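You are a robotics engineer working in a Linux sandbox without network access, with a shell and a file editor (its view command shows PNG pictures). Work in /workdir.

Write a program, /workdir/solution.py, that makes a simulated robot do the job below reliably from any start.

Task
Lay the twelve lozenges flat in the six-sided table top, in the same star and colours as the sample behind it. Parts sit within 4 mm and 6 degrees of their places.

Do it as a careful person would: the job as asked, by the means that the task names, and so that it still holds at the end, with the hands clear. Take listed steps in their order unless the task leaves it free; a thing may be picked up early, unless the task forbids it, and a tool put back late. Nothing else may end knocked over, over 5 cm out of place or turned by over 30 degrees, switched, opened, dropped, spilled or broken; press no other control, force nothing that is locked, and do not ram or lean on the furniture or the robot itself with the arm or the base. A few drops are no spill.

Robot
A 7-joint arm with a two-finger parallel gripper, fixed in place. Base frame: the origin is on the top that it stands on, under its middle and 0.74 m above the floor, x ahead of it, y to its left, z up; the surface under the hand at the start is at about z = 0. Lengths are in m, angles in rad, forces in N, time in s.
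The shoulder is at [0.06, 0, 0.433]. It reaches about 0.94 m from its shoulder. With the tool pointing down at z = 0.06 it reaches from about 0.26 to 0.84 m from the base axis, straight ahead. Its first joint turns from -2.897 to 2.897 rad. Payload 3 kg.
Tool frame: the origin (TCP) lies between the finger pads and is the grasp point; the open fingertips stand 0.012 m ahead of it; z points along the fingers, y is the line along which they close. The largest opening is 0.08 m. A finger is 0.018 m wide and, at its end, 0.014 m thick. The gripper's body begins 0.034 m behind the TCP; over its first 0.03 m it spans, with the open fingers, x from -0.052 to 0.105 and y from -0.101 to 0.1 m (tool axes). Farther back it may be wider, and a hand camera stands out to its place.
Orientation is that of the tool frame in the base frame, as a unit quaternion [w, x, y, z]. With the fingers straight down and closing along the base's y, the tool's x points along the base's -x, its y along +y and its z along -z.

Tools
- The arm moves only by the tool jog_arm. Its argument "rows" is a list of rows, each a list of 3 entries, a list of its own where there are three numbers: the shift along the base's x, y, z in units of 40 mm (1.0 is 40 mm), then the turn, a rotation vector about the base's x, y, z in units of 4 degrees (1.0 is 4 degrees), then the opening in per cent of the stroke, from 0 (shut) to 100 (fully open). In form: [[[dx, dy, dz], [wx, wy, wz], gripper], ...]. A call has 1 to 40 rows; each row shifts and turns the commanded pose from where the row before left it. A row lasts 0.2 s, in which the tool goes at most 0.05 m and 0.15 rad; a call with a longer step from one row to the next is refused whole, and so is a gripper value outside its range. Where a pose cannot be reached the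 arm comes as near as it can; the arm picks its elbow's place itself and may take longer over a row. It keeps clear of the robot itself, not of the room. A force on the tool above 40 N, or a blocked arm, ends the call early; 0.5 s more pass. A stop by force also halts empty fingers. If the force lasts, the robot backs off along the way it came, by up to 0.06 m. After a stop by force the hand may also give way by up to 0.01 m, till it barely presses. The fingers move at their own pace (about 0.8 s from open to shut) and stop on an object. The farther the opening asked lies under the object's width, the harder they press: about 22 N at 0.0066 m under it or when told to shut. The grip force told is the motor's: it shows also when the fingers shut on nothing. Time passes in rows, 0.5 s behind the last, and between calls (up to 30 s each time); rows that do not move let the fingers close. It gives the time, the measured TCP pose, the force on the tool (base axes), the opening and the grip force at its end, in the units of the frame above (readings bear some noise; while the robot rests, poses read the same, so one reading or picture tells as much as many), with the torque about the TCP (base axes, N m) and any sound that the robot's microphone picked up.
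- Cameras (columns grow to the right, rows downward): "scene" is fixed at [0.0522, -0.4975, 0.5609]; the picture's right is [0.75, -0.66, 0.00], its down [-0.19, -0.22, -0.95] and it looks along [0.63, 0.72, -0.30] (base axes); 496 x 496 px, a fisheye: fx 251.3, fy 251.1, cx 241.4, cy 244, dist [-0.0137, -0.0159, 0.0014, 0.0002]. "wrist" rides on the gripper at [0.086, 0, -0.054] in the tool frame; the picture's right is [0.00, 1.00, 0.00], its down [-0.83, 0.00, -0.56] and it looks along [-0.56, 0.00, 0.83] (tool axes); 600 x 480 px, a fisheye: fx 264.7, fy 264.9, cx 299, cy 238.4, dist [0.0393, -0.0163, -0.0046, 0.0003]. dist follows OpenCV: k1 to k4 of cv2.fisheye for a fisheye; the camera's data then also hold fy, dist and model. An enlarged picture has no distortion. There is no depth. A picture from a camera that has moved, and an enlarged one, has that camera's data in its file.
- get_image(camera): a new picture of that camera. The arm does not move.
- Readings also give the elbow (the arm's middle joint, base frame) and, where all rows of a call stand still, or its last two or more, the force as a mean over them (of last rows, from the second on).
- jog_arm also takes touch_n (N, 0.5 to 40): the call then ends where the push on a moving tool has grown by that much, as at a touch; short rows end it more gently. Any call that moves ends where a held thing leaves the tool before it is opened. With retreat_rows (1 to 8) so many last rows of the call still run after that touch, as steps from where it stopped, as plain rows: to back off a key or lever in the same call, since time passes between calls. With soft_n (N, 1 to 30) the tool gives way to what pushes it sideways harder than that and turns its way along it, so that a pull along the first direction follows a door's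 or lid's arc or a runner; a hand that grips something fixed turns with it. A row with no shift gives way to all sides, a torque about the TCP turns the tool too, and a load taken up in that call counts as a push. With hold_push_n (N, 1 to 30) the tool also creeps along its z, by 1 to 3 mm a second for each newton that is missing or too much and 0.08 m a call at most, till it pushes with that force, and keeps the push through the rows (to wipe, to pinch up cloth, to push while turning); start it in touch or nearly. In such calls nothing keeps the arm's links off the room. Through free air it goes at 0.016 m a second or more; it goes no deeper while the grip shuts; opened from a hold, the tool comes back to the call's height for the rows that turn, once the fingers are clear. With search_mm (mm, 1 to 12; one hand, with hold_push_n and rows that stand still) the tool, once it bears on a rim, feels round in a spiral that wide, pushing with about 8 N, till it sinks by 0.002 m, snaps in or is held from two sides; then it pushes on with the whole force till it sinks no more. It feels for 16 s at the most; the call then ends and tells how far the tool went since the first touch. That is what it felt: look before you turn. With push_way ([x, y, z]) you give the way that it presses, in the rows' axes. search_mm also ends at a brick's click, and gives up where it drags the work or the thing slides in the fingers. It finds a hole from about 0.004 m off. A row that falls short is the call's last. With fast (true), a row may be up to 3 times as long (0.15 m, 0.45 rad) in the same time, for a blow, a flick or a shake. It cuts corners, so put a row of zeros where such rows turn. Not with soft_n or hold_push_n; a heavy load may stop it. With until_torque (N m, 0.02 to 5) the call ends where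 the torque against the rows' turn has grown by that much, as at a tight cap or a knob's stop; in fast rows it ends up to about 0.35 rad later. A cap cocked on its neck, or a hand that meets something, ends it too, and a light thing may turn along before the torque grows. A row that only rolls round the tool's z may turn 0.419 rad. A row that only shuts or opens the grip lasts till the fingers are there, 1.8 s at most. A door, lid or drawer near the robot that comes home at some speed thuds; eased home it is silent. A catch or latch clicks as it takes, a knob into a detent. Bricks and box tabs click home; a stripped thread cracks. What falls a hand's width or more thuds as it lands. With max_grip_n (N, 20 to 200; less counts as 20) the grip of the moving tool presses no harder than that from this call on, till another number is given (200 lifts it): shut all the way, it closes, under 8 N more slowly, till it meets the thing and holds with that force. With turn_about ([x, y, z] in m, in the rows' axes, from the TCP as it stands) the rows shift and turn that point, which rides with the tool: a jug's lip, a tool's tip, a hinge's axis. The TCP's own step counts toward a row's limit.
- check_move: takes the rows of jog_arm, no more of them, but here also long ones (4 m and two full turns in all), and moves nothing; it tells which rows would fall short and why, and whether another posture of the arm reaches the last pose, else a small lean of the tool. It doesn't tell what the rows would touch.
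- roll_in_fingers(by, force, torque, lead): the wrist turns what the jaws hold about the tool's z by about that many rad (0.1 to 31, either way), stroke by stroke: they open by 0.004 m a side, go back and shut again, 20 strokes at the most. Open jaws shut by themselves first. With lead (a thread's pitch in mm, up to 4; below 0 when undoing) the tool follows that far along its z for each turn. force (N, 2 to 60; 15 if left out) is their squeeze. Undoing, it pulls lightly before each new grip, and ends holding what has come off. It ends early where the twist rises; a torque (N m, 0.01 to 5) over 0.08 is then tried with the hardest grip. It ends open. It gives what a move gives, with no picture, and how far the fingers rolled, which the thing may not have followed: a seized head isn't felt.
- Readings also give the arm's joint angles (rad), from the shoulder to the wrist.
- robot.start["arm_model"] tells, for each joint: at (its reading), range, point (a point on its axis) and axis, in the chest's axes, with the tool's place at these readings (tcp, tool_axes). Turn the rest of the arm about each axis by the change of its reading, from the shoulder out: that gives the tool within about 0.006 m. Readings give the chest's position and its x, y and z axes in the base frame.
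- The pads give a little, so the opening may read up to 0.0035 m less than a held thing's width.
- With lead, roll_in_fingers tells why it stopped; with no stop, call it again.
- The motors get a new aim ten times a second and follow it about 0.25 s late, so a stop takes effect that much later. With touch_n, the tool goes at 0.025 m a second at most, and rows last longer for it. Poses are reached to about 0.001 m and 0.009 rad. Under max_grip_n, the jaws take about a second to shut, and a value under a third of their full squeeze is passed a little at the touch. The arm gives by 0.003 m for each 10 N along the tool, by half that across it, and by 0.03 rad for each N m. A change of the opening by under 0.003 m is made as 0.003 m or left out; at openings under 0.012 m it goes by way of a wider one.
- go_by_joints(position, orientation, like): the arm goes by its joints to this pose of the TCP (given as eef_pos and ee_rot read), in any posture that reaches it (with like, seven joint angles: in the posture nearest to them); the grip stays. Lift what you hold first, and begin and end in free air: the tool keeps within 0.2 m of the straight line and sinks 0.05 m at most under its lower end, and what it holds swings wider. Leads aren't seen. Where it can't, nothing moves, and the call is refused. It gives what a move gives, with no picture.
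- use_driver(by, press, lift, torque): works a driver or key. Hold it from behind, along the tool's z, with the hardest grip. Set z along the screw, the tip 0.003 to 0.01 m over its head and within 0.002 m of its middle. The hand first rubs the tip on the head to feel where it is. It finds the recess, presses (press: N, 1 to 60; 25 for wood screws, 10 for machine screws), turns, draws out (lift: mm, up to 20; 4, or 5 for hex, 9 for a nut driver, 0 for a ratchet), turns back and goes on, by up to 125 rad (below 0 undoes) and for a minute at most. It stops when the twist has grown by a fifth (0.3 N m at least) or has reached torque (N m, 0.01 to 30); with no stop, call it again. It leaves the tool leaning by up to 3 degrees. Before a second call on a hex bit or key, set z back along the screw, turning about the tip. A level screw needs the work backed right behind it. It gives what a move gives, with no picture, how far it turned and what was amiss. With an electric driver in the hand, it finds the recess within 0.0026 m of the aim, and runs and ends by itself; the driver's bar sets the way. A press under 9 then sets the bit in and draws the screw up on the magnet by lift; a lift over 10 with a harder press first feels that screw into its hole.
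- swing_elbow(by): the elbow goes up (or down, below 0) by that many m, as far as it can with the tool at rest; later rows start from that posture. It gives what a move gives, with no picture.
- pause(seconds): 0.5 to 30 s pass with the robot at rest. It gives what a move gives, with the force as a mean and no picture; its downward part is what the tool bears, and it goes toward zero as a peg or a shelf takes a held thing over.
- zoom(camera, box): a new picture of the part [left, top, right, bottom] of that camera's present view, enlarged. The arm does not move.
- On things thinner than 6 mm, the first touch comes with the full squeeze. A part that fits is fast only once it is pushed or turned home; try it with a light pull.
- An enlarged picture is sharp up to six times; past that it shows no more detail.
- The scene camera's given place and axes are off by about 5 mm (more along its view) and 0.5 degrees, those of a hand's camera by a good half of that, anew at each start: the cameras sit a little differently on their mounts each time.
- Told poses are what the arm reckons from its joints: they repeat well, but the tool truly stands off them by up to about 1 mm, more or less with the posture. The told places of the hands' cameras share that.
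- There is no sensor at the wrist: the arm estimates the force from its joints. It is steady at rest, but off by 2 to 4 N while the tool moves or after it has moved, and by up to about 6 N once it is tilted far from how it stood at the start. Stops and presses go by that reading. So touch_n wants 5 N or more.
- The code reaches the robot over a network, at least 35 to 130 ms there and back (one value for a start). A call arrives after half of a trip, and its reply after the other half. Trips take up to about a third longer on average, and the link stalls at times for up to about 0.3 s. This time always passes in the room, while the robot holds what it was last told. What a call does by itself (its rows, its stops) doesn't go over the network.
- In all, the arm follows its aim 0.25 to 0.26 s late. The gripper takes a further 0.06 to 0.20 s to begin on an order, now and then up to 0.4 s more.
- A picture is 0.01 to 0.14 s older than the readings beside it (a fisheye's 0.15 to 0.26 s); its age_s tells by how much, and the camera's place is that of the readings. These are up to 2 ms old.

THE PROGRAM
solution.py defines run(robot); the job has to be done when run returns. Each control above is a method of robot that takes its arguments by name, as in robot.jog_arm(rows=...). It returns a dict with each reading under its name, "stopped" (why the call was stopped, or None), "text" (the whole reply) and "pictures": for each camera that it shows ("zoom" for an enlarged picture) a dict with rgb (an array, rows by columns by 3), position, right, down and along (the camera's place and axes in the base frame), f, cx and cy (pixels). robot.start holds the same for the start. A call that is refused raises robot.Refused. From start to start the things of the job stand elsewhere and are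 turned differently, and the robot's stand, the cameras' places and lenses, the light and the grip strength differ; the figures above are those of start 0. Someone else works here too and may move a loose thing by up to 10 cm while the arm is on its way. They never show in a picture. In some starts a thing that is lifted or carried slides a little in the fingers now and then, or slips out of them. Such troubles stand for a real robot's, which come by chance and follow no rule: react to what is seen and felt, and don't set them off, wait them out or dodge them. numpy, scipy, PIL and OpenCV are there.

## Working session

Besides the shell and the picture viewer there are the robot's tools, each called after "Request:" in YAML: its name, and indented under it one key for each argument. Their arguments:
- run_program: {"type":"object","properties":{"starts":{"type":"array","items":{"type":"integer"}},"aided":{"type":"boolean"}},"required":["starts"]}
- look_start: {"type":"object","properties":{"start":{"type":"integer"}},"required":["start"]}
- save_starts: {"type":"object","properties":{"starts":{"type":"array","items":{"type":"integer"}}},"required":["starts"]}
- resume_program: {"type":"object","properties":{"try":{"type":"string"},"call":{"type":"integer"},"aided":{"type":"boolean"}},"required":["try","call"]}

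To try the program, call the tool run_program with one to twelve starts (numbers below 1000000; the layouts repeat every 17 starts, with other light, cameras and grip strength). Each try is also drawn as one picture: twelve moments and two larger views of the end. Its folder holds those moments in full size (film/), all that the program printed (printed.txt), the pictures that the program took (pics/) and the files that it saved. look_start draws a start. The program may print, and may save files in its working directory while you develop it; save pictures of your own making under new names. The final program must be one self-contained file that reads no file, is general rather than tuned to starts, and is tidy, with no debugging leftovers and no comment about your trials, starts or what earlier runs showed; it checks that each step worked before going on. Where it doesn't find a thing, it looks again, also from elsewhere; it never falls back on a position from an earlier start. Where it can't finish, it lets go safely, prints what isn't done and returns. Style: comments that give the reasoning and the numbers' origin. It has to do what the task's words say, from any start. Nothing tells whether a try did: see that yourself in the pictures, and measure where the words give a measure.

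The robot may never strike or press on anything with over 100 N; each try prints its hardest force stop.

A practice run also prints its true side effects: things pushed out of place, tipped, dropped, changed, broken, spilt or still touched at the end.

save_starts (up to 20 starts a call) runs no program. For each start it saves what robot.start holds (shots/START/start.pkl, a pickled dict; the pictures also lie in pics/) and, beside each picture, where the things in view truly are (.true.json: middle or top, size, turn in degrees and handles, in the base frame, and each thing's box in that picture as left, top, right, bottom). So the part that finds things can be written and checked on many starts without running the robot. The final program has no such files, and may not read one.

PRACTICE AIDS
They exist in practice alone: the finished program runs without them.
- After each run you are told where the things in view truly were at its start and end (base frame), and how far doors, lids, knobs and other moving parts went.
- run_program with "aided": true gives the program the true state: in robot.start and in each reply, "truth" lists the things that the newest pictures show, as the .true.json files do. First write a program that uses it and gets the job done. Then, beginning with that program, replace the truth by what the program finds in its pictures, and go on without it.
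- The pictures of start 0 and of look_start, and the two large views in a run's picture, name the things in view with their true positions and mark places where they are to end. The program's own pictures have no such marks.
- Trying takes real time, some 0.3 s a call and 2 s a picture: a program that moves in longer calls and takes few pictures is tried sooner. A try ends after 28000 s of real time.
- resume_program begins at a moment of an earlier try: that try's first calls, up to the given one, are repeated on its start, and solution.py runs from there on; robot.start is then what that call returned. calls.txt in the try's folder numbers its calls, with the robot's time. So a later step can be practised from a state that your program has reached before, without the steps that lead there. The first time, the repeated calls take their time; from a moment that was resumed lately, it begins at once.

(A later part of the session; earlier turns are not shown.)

View /tmp/v/s1.png

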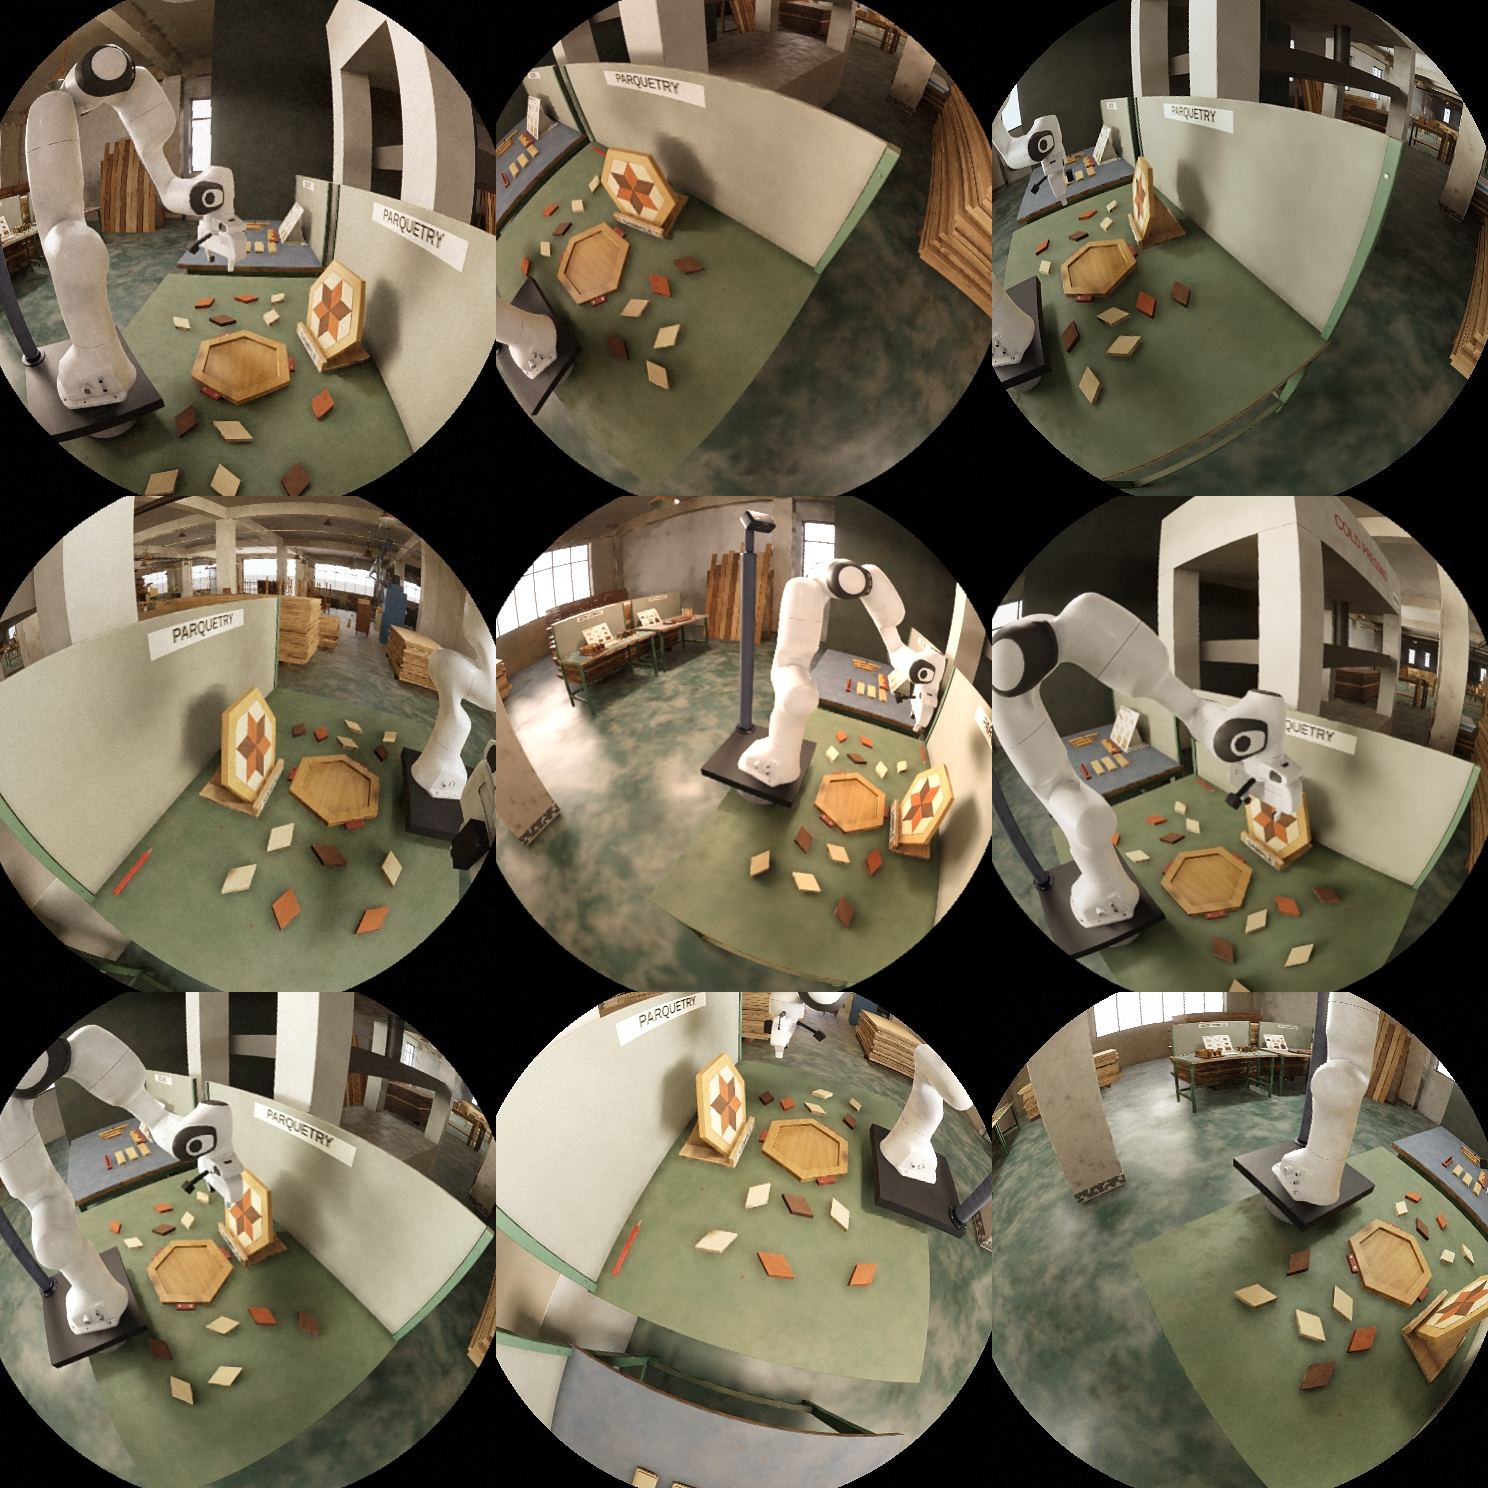

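View /tmp/v/w1.png

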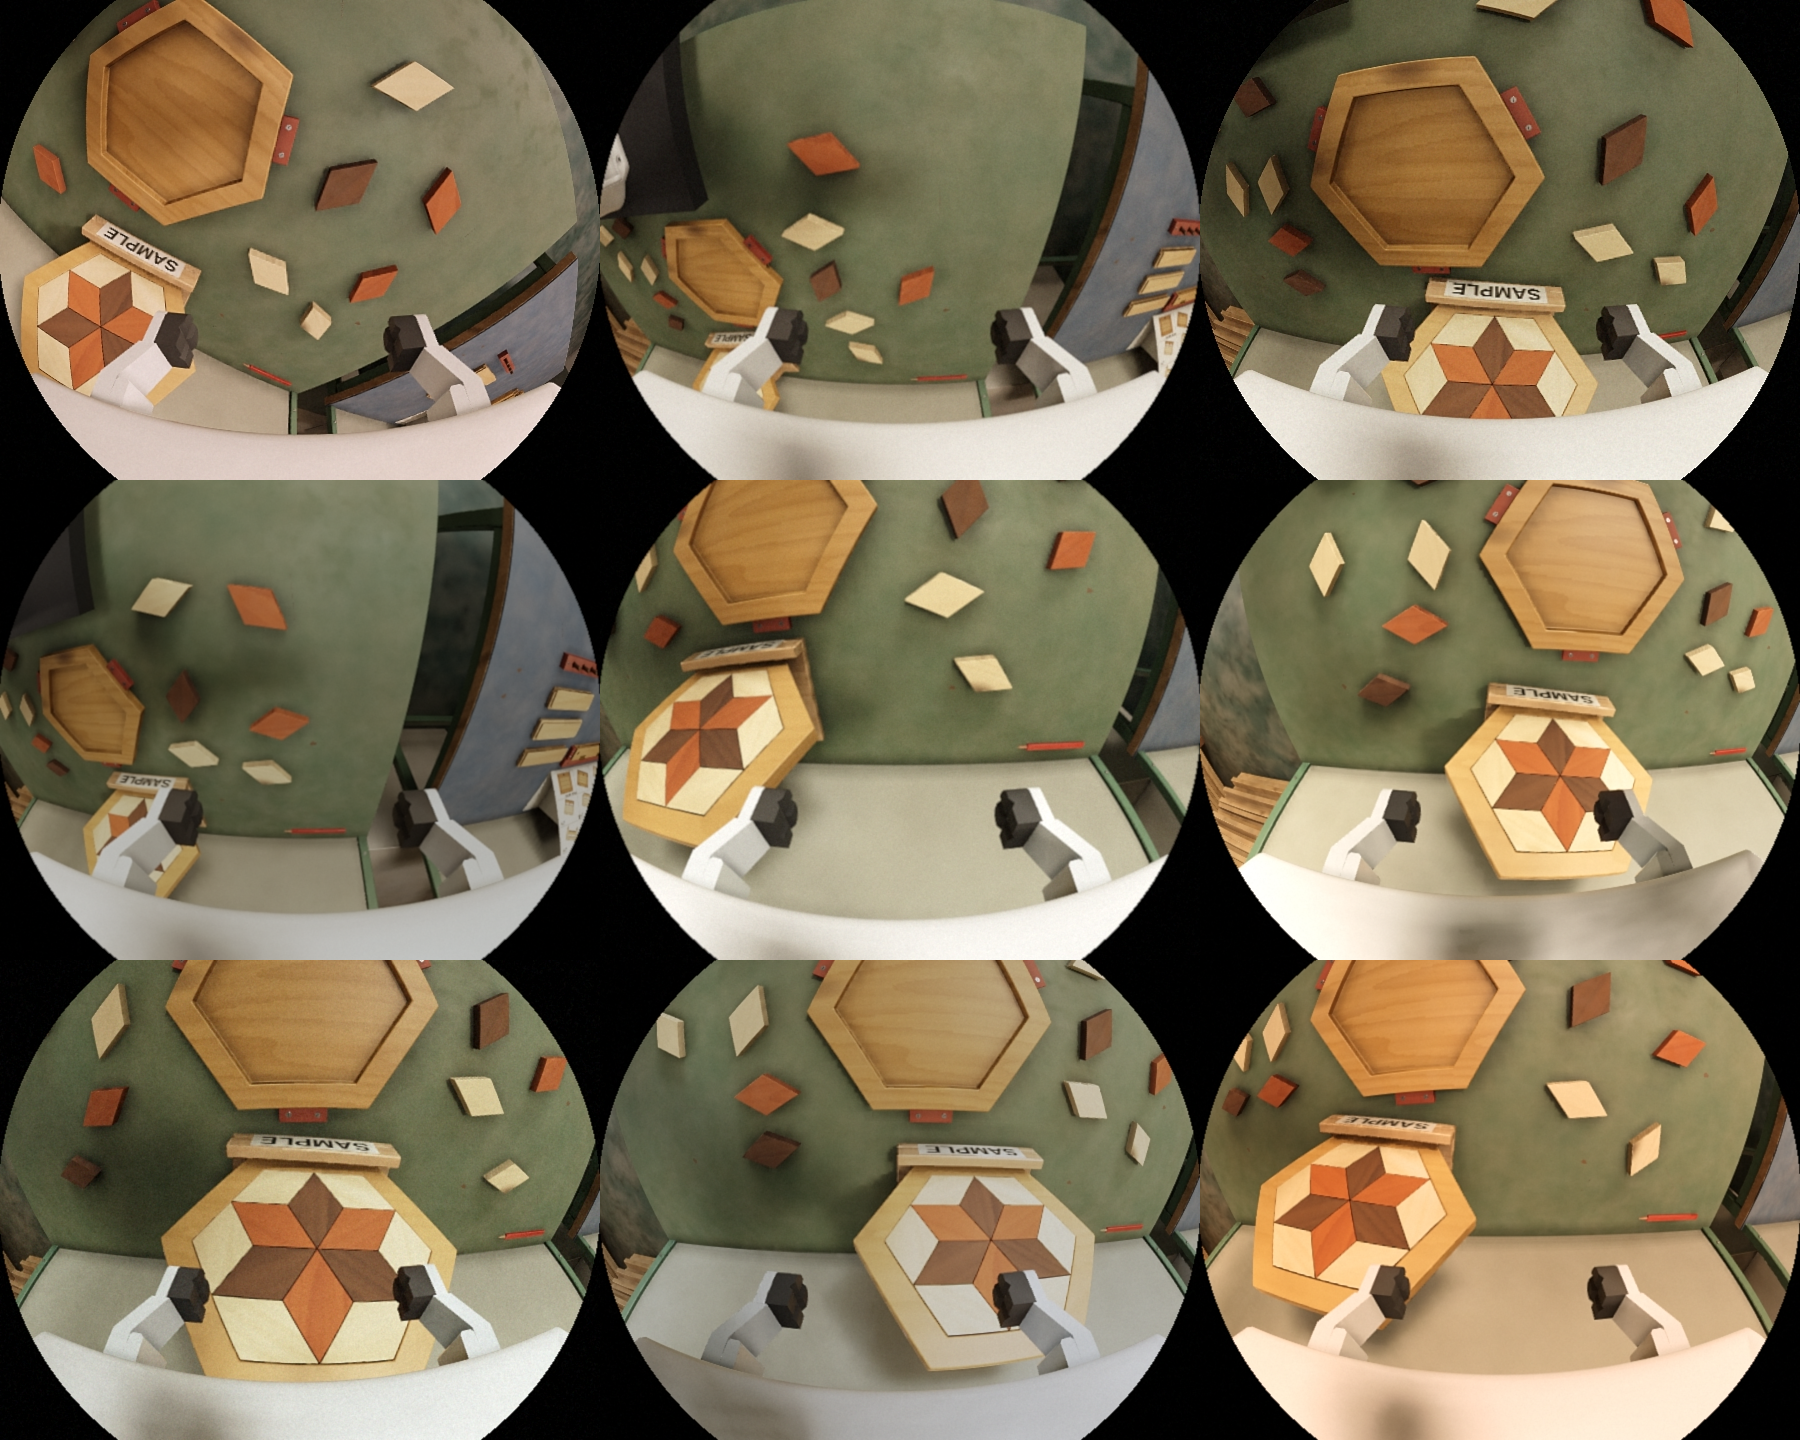

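View /tmp/v/w2.png

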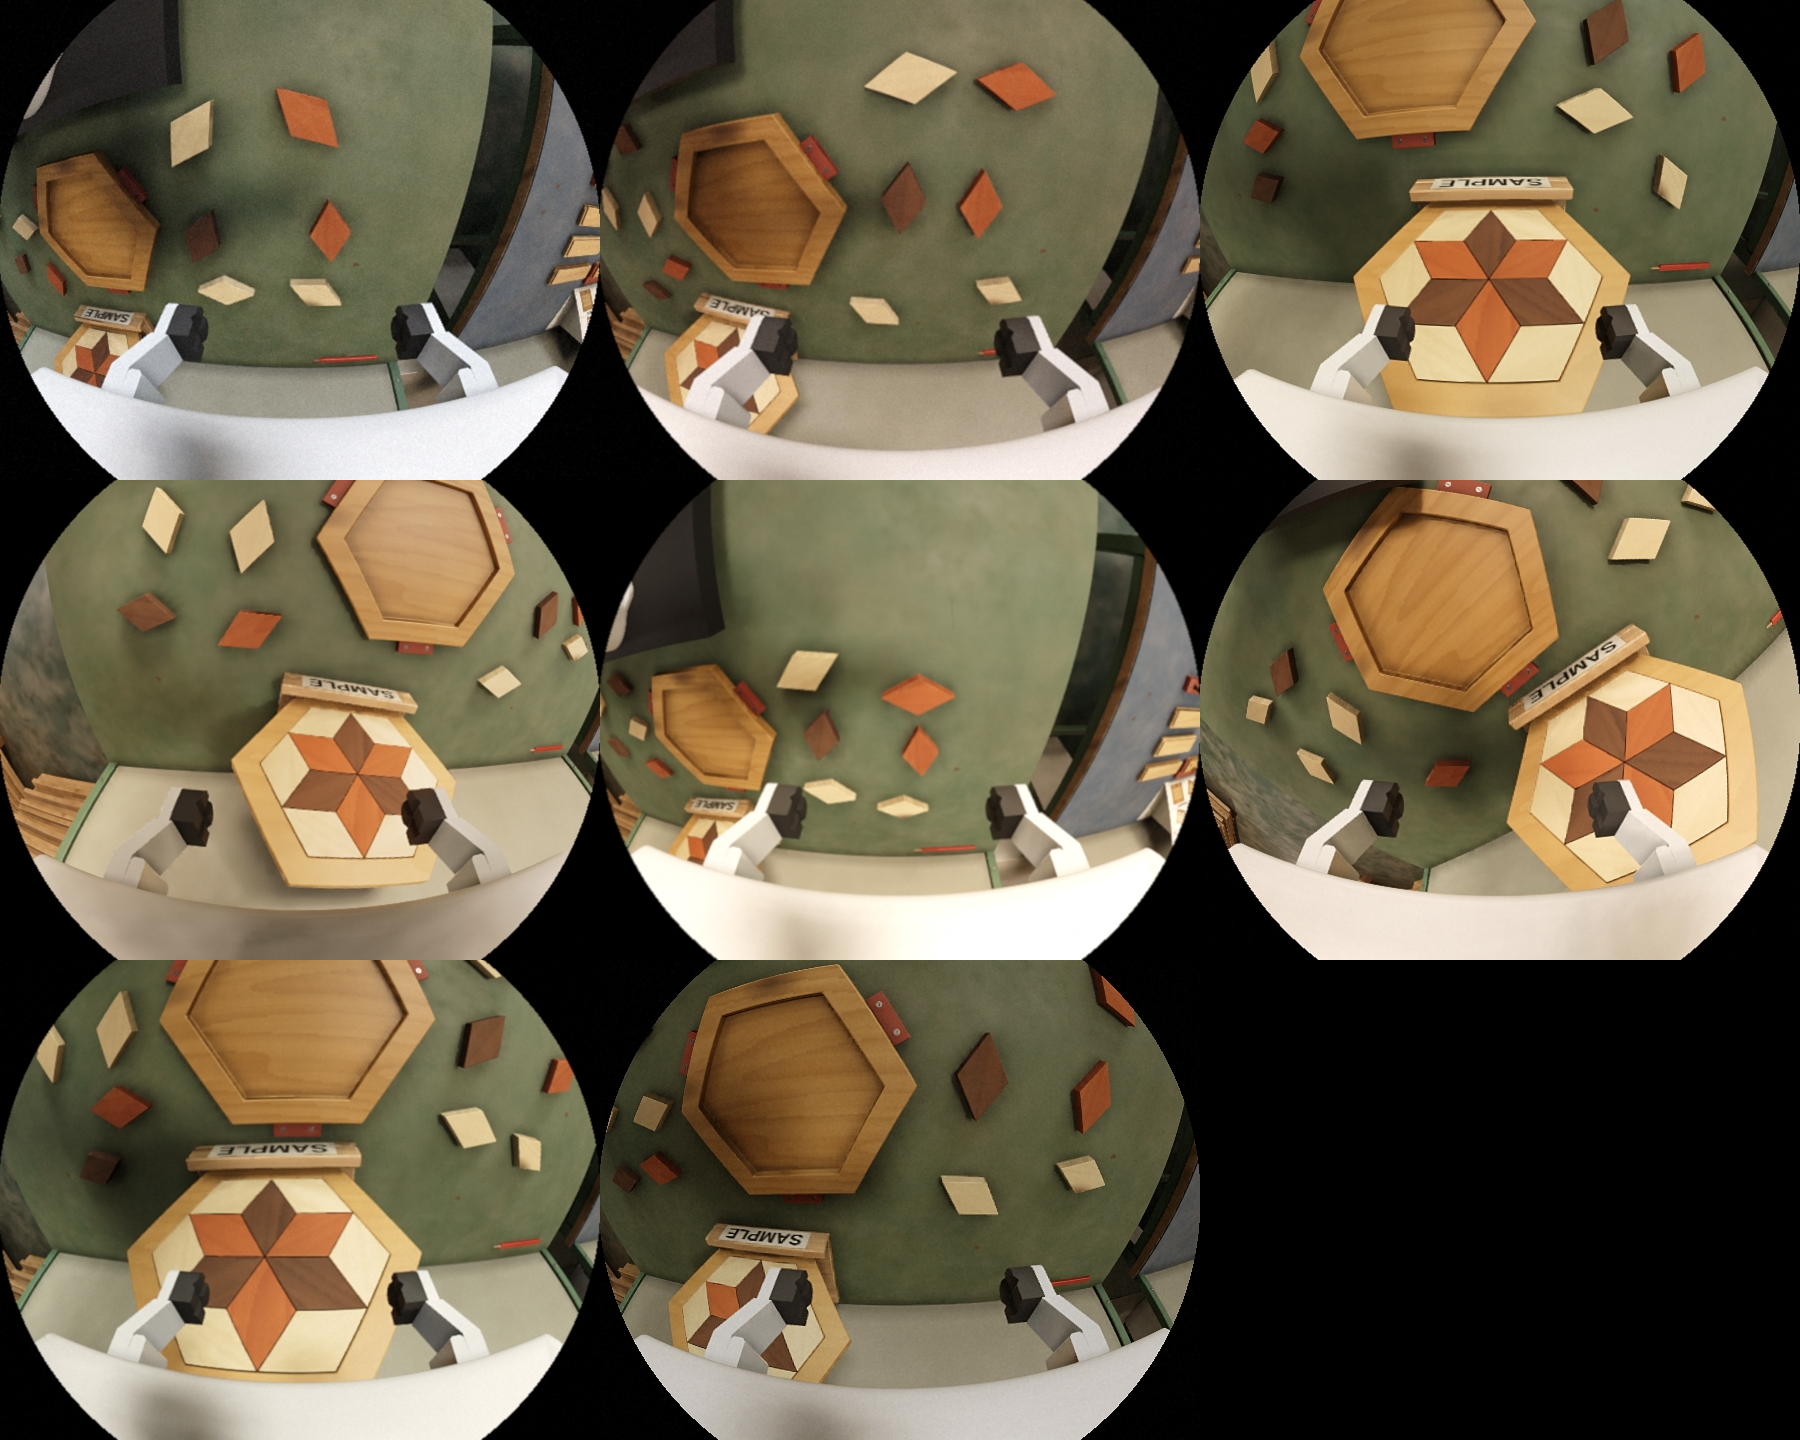

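Request:
look_start:
  start: 2

```text
clock: 0.0
eef_pos: [0.3279, 0.3578, 0.2576]
ee_rot: [0.0, 0.0, 1.0, 0.0]
contact_force: [0.0, 0.0, 0.0]
torque: [0.0, 0.0, 0.0]
width: 0.08
finger_force: 0.0
joint angles: [0.923, 0.014, 0.005, 2.574, 0.0, 0.553, 0.929]
elbow: [0.112, 0.0689, 0.748]
chest position: [0.0001, -0.0, 0.433]
chest axes: [[1.0, -0.0002, 0.0], [0.0002, 1.0, 0.0], [0.0, 0.0, 1.0]]
pictures: runs/002_start2/pics/000_scene.png, runs/002_start2/pics/000_wrist.png
```

View /workdir/runs/002_start2/pics/000_wrist.png

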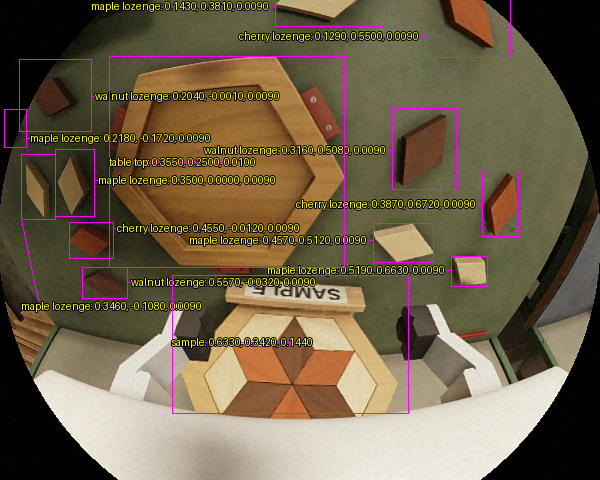

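View /tmp/v/s2.png

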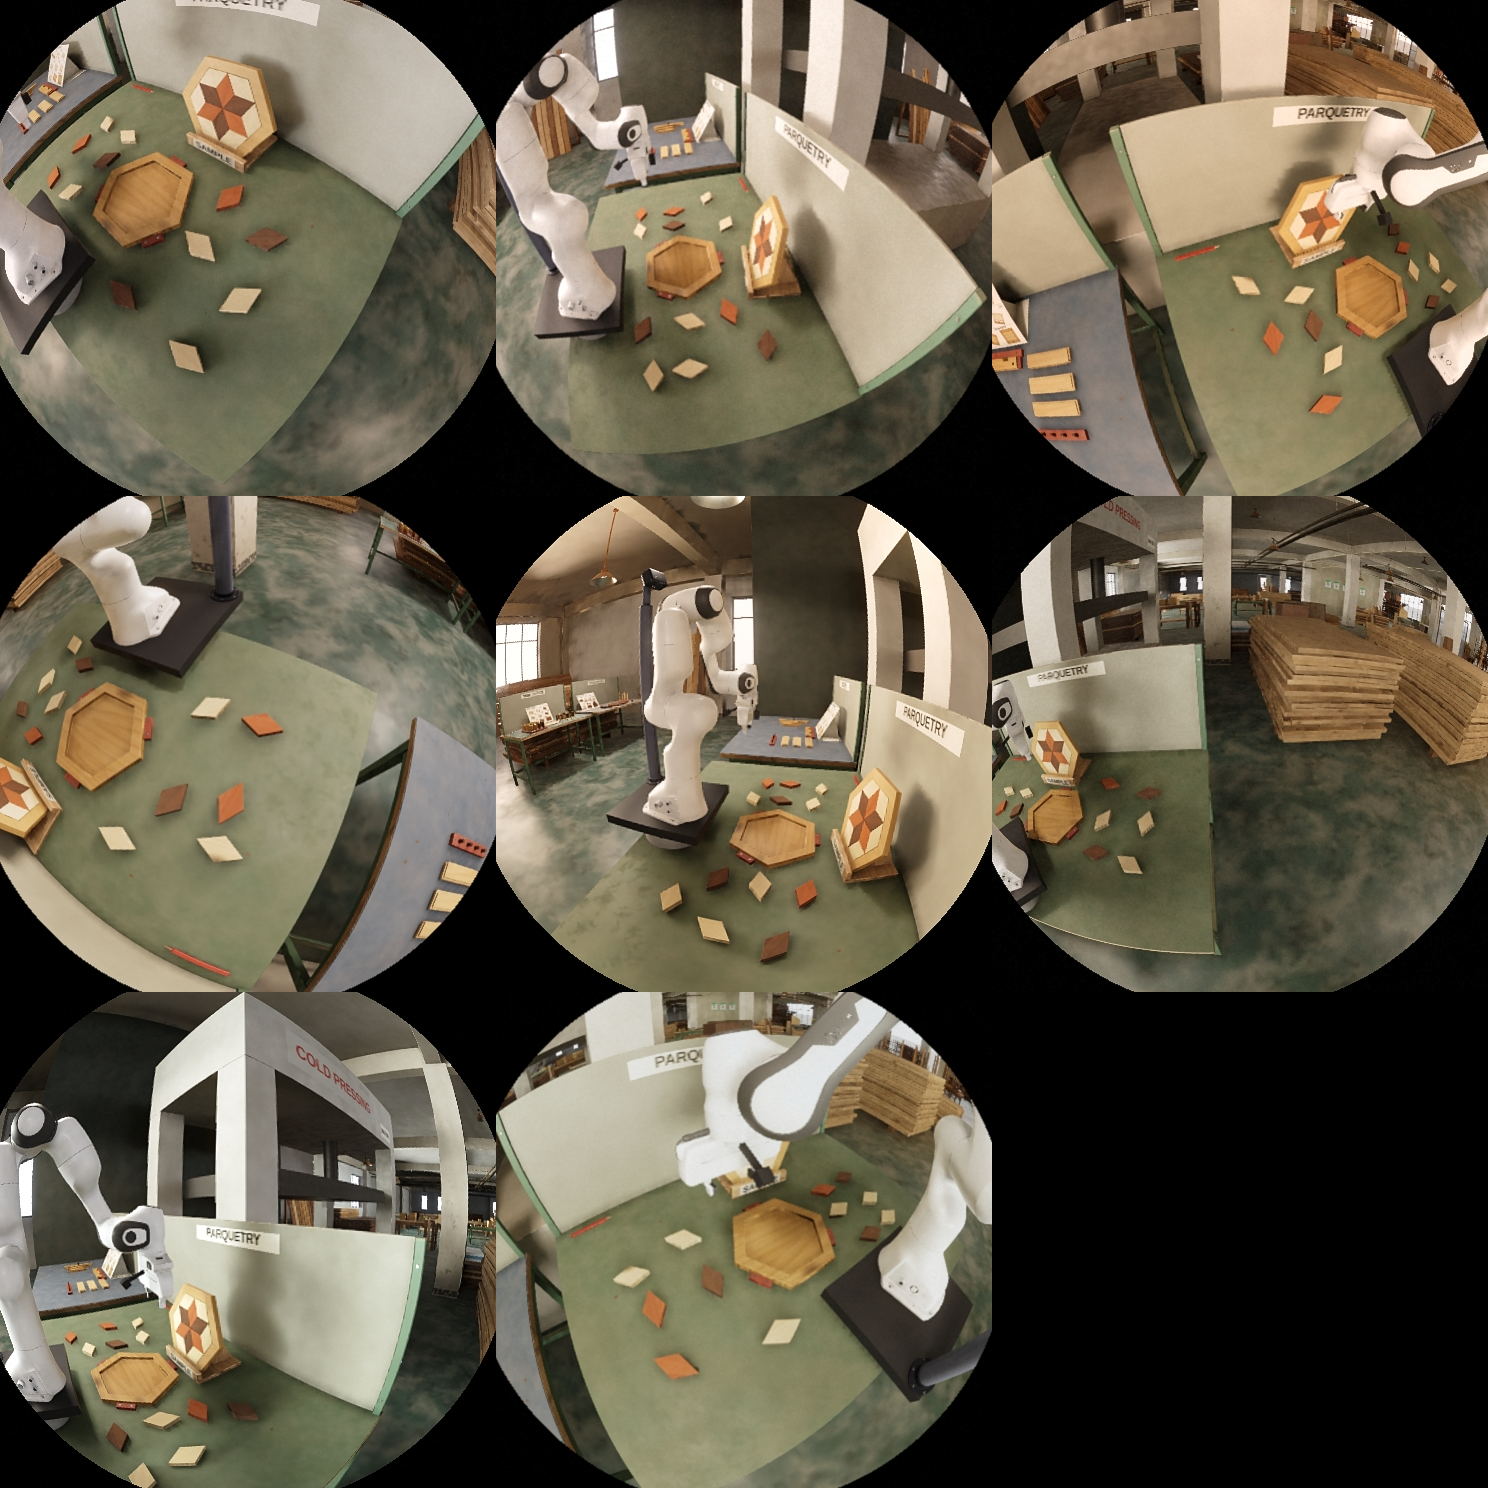

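```bash
mkdir -p /workdir/dev; cd /workdir/dev; cat > lib.py <<'E'
import numpy as np, cv2, pickle, json
def project(p,P):
    P=np.asarray(P,float)-p['position']
    x=P@p['right'];y=P@p['down'];z=P@p['along']
    fy=p.get('fy',p['f'])
    if p.get('model')=='fisheye':
        r=np.hypot(x,y)+1e-12;t=np.arctan2(r,z);k=p['dist'];t2=t*t
        s=t*(1+t2*(k[0]+t2*(k[1]+t2*(k[2]+t2*k[3]))))/r
        s=np.where(t>1.5,1e3,s)
        return np.stack([p['cx']+p['f']*x*s,p['cy']+fy*y*s],-1)
    return np.stack([p['cx']+p['f']*x/z,p['cy']+fy*y/z],-1)
def top(p,z,x0,x1,y0,y1,res):
    # picture: up = +x, left = +y
    xs=np.arange(x1,x0,-res);ys=np.arange(y1,y0,-res)
    X,Y=np.meshgrid(xs,ys,indexing='ij')
    uv=project(p,np.stack([X,Y,np.full_like(X,z)],-1)).astype(np.float32)
    return cv2.remap(p['rgb'],uv[...,0],uv[...,1],cv2.INTER_CUBIC)
def grid(im,x1,y1,res,step=0.05):
    im=im.copy()
    for x in np.arange(-1,1,step):
        r=int(round((x1-x)/res))
        if 0<=r<im.shape[0]:
            im[r,::3]=(0,255,255);cv2.putText(im,'%.2f'%x,(0,r),0,.35,(255,255,0))
    for y in np.arange(-1,1,step):
        c=int(round((y1-y)/res))
        if 0<=c<im.shape[1]:
            im[::3,c]=(0,255,255);cv2.putText(im,'%.2f'%y,(c,10),0,.35,(255,255,0))
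    return im
def mont(ims,n,name):
    h=max(i.shape[0] for i in ims); w=max(i.shape[1] for i in ims)
    r=(len(ims)+n-1)//n
    M=np.zeros((r*h,n*w,3),np.uint8)
    for k,i in enumerate(ims):
        if i.ndim==2:i=np.dstack([i]*3)
        M[k//n*h:k//n*h+i.shape[0],k%n*w:k%n*w+i.shape[1]]=i
    cv2.imwrite(name,M[...,::-1])
def start(s): return pickle.load(open(f'/workdir/shots/{s}/start.pkl','rb'))
E
python3 -c "
from lib import *
ims=[]
for s in [12,16,8,7]:
    p=start(s)['pictures']['scene']
    im=top(p,0.1,-0.3,0.3,-0.3,0.3,0.001)
    im=(255*(im/255.)**0.55).astype(np.uint8)
    ims.append(grid(im,0.3,0.3,0.001))
mont(ims,2,'/tmp/v/a.png')
"
```

```text
(no output)
```

View /tmp/v/a.png

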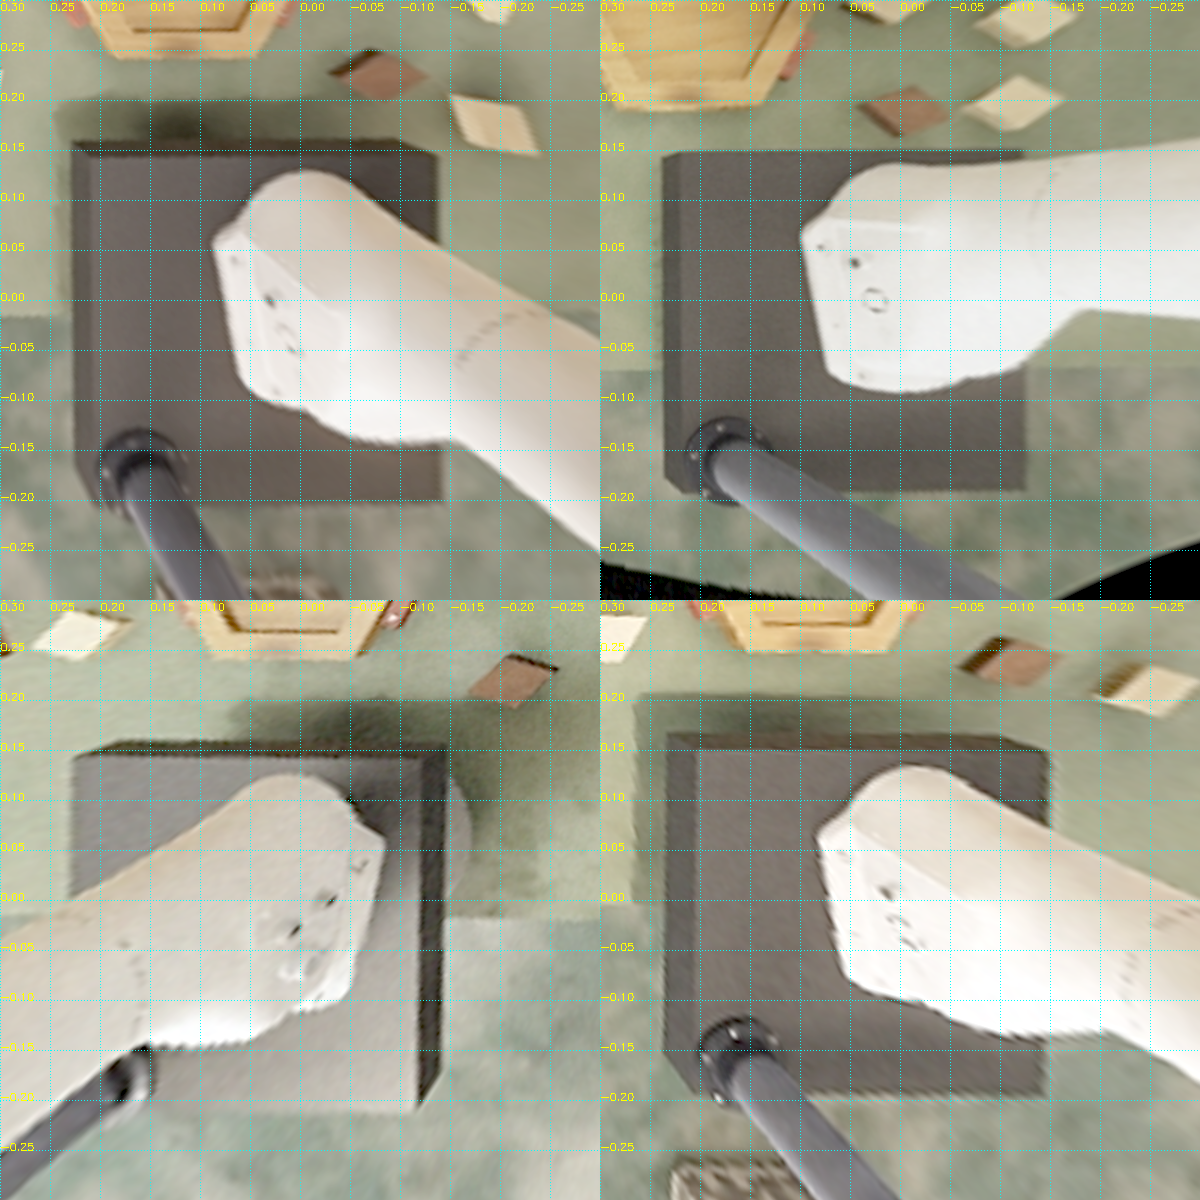

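```bash
cd /workdir; cat > dev/base.py <<'E'
import numpy as np, pickle, time
from scipy.spatial.transform import Rotation as Rot
def down(yaw): return Rot.from_euler('z',yaw).as_matrix()@np.diag([-1.,1,-1])
def pose(r):
    q=r['ee_rot'];return np.array(r['eef_pos']),Rot.from_quat([q[1],q[2],q[3],q[0]]).as_matrix()
class A:
    def __init__(s,robot):
        s.r=robot;s.last=robot.start;s.g=100;s.log=[]
    def rows(s,p,R,g=None,step=0.04,ast=0.13):
        p0,R0=pose(s.last);d=np.array(p)-p0;w=Rot.from_matrix(R@R0.T).as_rotvec()
        n=int(max(1,np.ceil(np.linalg.norm(d)/step),np.ceil(np.linalg.norm(w)/ast)))
        if g is not None:s.g=g
        return [[(d/n/0.04).tolist(),(np.degrees(w)/n/4).tolist(),s.g]]*n
    def go(s,p,R,g=None,step=0.04,hold=1,**k):
        rows=s.rows(p,R,g,step)+[[[0,0,0],[0,0,0],s.g]]*hold
        t=time.time();s.last=s.r.jog_arm(rows=rows,**k)
        p1,R1=pose(s.last)
        print('go',np.round(p,4),'err',np.round((p1-p)*1000,2),np.round(np.degrees(Rot.from_matrix(R1@R.T).as_rotvec()),2),s.last['stopped'],s.last['contact_force'],s.last['width'],s.last['finger_force'],s.last['clock'],list(s.last.get('pictures',{})),round(time.time()-t,1))
        return s.last
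    def keep(s,tag,r):
        s.log.append((tag,dict(r,pictures={k:dict(v) for k,v in r['pictures'].items()})))
        pickle.dump(s.log,open('log.pkl','wb'))
    def pic(s,tag):
        r=s.r.get_image(camera='wrist');s.keep(tag,r);return r['pictures']['wrist']
    def zoom(s,tag,box):
        r=s.r.zoom(camera='wrist',box=[int(b) for b in box]);s.keep(tag,r);return r['pictures']['zoom']
def project(p,P):
    P=np.asarray(P,float)-p['position']
    x=P@p['right'];y=P@p['down'];z=P@p['along']
    r=np.hypot(x,y)+1e-12;t=np.arctan2(r,z);k=p['dist'];t2=t*t
    s=t*(1+t2*(k[0]+t2*(k[1]+t2*(k[2]+t2*k[3]))))/r
    return np.stack([p['cx']+p['f']*x*s,p['cy']+p['fy']*y*s],-1)
E
cp dev/base.py solution.py; cat >> solution.py <<'E'
def run(robot):
    a=A(robot)
    print([m for m in dir(robot) if not m.startswith('_')])
    T=robot.start['truth'];print(T)
    c=np.array([0.355,0.25,0.02])
    r=a.go([0.36,0.25,0.2],down(0));print(r['text']);print(r.keys())
    p=a.pic('tray0')
    r=a.go([0.36,0.25,0.2],down(0))
    r=a.go([0.40,0.25,0.10],down(0))
    p=a.pic('tray1')
    z=a.zoom('z_all',[100,40,500,400]);print({k:(v if k!='rgb' else v.shape) for k,v in z.items()})
    for k in (0,1,2):
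        an=np.radians(30+60*k)
        uv=project(p,c+0.13*np.array([np.cos(an),np.sin(an),0]))
        uv=np.clip(uv,50,[550,430])
        z=a.zoom('z_corner',[uv[0]-50,uv[1]-50,uv[0]+50,uv[1]+50]);print({k:(v if k!='rgb' else v.shape) for k,v in z.items()})
    for yaw in (60,120,180):
        y=np.radians(yaw)
        a.go([0.355+0.03*np.cos(y),0.25+0.03*np.sin(y),0.15],down(y));p=a.pic('tray%d'%yaw)
    a.go([0.35,0.1,0.15],down(1.5))
    a.go([0.35,0.0,0.15],down(0));p=a.pic('loz')
    T=a.log[-1][1]['truth'];T=T['things'] if isinstance(T,dict) else T
    L=min([t for t in T if 'loz' in t['name']],key=lambda t:np.hypot(t['centre'][0]-0.35,t['centre'][1]))
    print(L)
    y=np.radians((L['yaw']+30+90)%180-90);x0,y0=L['centre'][:2]
    a.go([x0,y0,0.06],down(y));p=a.pic('loz1')
    a.go([x0,y0,0.022],down(y),step=0.02);p=a.pic('loz2')
    r=a.go([x0,y0,0.022],down(y),g=0,hold=5);p=a.pic('loz3');print(r['text'])
    a.go([x0,y0,0.08],down(y),step=0.02);p=a.pic('loz4')
    z=a.zoom('held',[160,160,440,440])
    uv=project(p,[x0,y0,0.07])
    z=a.zoom('held2',[200,200,300,300]);z=a.zoom('held3',[300,200,400,300]);z=a.zoom('held3',[190,290,290,390])
    r=a.go([x0,y0,0.028],down(y),step=0.02)
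    r=a.go([x0,y0,0.015],down(y),step=0.002,touch_n=6);print(r['text'])
    a.go(pose(r)[0],down(y),g=100,hold=5)
    a.go([x0,y0,0.2],down(y))
    for tgt,R in (([0.204,0,0.022],down(0)),([0.204,0,0.022],down(1.57)),([0.519,0.663,0.022],down(0.9))):
        rows=a.rows([tgt[0]+0.0,tgt[1],0.2],R,step=1,ast=3)+[[[0,0,(tgt[2]-0.2)/0.04],[0,0,0],100]]
        r=robot.check_move(rows=rows);print(r)
E
```

```text
(no output)
```

Request:
run_program:
  starts: [2]
  aided: true

```text
start 2: the program ran to its end; ended at 31 s after 37 calls; force stops 0; side effects: none; picture: runs/003_start2/film.png
truly, at the start (base frame, m): maple lozenge middle [0.143, 0.381, 0.009], turned -74.0 degrees; maple lozenge middle [0.35, 0.0, 0.009], turned -25.0 degrees; maple lozenge middle [0.519, 0.663, 0.009], turned -119.0 degrees; maple lozenge middle [0.218, -0.172, 0.009], turned -105.0 degrees; maple lozenge middle [0.457, 0.512, 0.009], turned -105.0 degrees; maple lozenge middle [0.346, -0.108, 0.009], turned -1.0 degrees; walnut lozenge middle [0.316, 0.508, 0.009], turned -25.0 degrees; cherry lozenge middle [0.455, -0.012, 0.009], turned -93.0 degrees; walnut lozenge middle [0.204, -0.001, 0.009], turned -115.0 degrees; cherry lozenge middle [0.387, 0.672, 0.009], turned 4.0 degrees; walnut lozenge middle [0.557, -0.032, 0.009], turned -99.0 degrees; cherry lozenge middle [0.129, 0.55, 0.009], turned -135.0 degrees; table top middle [0.355, 0.25, 0.01], turned -90.0 degrees; sample middle [0.633, 0.342, 0.144], turned -96.0 degrees
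truly, at the end (base frame, m): maple lozenge middle [0.143, 0.381, 0.009], turned -74.0 degrees; maple lozenge middle [0.35, 0.0, 0.009], turned -25.0 degrees; maple lozenge middle [0.519, 0.663, 0.009], turned -119.0 degrees; maple lozenge middle [0.218, -0.172, 0.009], turned -105.0 degrees; maple lozenge middle [0.457, 0.512, 0.009], turned -105.0 degrees; maple lozenge middle [0.346, -0.108, 0.009], turned -1.0 degrees; walnut lozenge middle [0.316, 0.508, 0.009], turned -25.0 degrees; cherry lozenge middle [0.455, -0.012, 0.009], turned -93.0 degrees; walnut lozenge middle [0.204, -0.001, 0.009], turned -115.0 degrees; cherry lozenge middle [0.387, 0.672, 0.009], turned 4.0 degrees; walnut lozenge middle [0.557, -0.032, 0.009], turned -99.0 degrees; cherry lozenge middle [0.129, 0.55, 0.009], turned -135.0 degrees; table top middle [0.355, 0.25, 0.01], turned -90.0 degrees; sample middle [0.633, 0.342, 0.144], turned -96.0 degrees
, 0.02]}, {'name': 'sample', 'centre': [0.633, 0.342, 0.144], 'size': [0.32, 0.185, 0.288], 'yaw': -96.0, 'tilt': 0, 'foot_top_z': [0.0, 0.288]}], 'pictures': {}}
{'stopped': None, 'text': 'would fall short: row 2 (row 2: the arm is stretched; short by 0.145 m and 0.0 rad; no clear posture reaches the last pose from here)', 'would fall short': 'row 2 (row 2: the arm is stretched; short by 0.145 m and 0.0 rad; no clear posture reaches the last pose from here)', 'truth': [{'name': 'maple lozenge', 'centre': [0.143, 0.381, 0.009], 'size': [0.106, 0.061, 0.017], 'yaw': -74.0, 'tilt': 0, 'foot_top_z': [0.0, 0.017]}, {'name': 'maple lozenge', 'centre': [0.35, 0.0, 0.009], 'size': [0.106, 0.061, 0.017], 'yaw': -25.0, 'tilt': 0, 'foot_top_z': [0.0, 0.017]}, {'name': 'maple lozenge', 'centre': [0.519, 0.663, 0.009], 'size': [0.106, 0.061, 0.017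], 'yaw': -119.0, 'tilt': 0, 'foot_top_z': [0.0, 0.017]}, {'name': 'maple lozenge', 'centre': [0.218, -0.172, 0.009], 'size': [0.106, 0.061, 0.017], 'yaw': -105.0, 'tilt': 0, 'foot_top_z': [0.0, 0.017]}, {'name': 'maple lozenge', 'centre': [0.457, 0.512, 0.009], 'size': [0.106, 0.061, 0.017], 'yaw': -105.0, 'tilt': 0, 'foot_top_z': [0.0, 0.017]}, {'name': 'maple lozenge', 'centre': [0.346, -0.108, 0.009], 'size': [0.106, 0.061, 0.017], 'yaw': -1.0, 'tilt': 0, 'foot_top_z': [0.0, 0.017]}, {'name': 'walnut lozenge', 'centre': [0.316, 0.508, 0.009], 'size': [0.106, 0.061, 0.017], 'yaw': -25.0, 'tilt': 0, 'foot_top_z': [0.0, 0.017]}, {'name': 'cherry lozenge', 'centre': [0.455, -0.012, 0.009], 'size': [0.106, 0.061, 0.017], 'yaw': -93.0, 'tilt': 0, 'foot_top_z': [0.0, 0.017]}, {'name': 'walnut lozenge', 'centre': [0.204, -0.001, 0.009], 'size': [0.106, 0.061, 0.017], 'yaw': -115.0, 'tilt': 0, 'foot_top_z': [0.0, 0.017]}, {'name': 'cherry lozenge', 'centre': [0.387, 0.672, 0.009], 'size': [0.106, 0.061, 0.017], 'yaw': 4.0, 'tilt': 0, 'foot_top_z': [0.0, 0.017]}, {'name': 'walnut lozenge', 'centre': [0.557, -0.032, 0.009], 'size': [0.106, 0.061, 0.017], 'yaw': -99.0, 'tilt': 0, 'foot_top_z': [0.0, 0.017]}, {'name': 'cherry lozenge', 'centre': [0.129, 0.55, 0.009], 'size': [0.106, 0.061, 0.017], 'yaw': -135.0, 'tilt': 0, 'foot_top_z': [0.0, 0.017]}, {'name': 'table top', 'centre': [0.355, 0.25, 0.01], 'size': [0.32, 0.277, 0.02], 'yaw': -90.0, 'tilt': 0, 'foot_top_z': [0.0, 0.02]}, {'name': 'sample', 'centre': [0.633, 0.342, 0.144], 'size': [0.32, 0.185, 0.288], 'yaw': -96.0, 'tilt': 0, 'foot_top_z': [0.0, 0.288]}], 'pictures': {}}
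```

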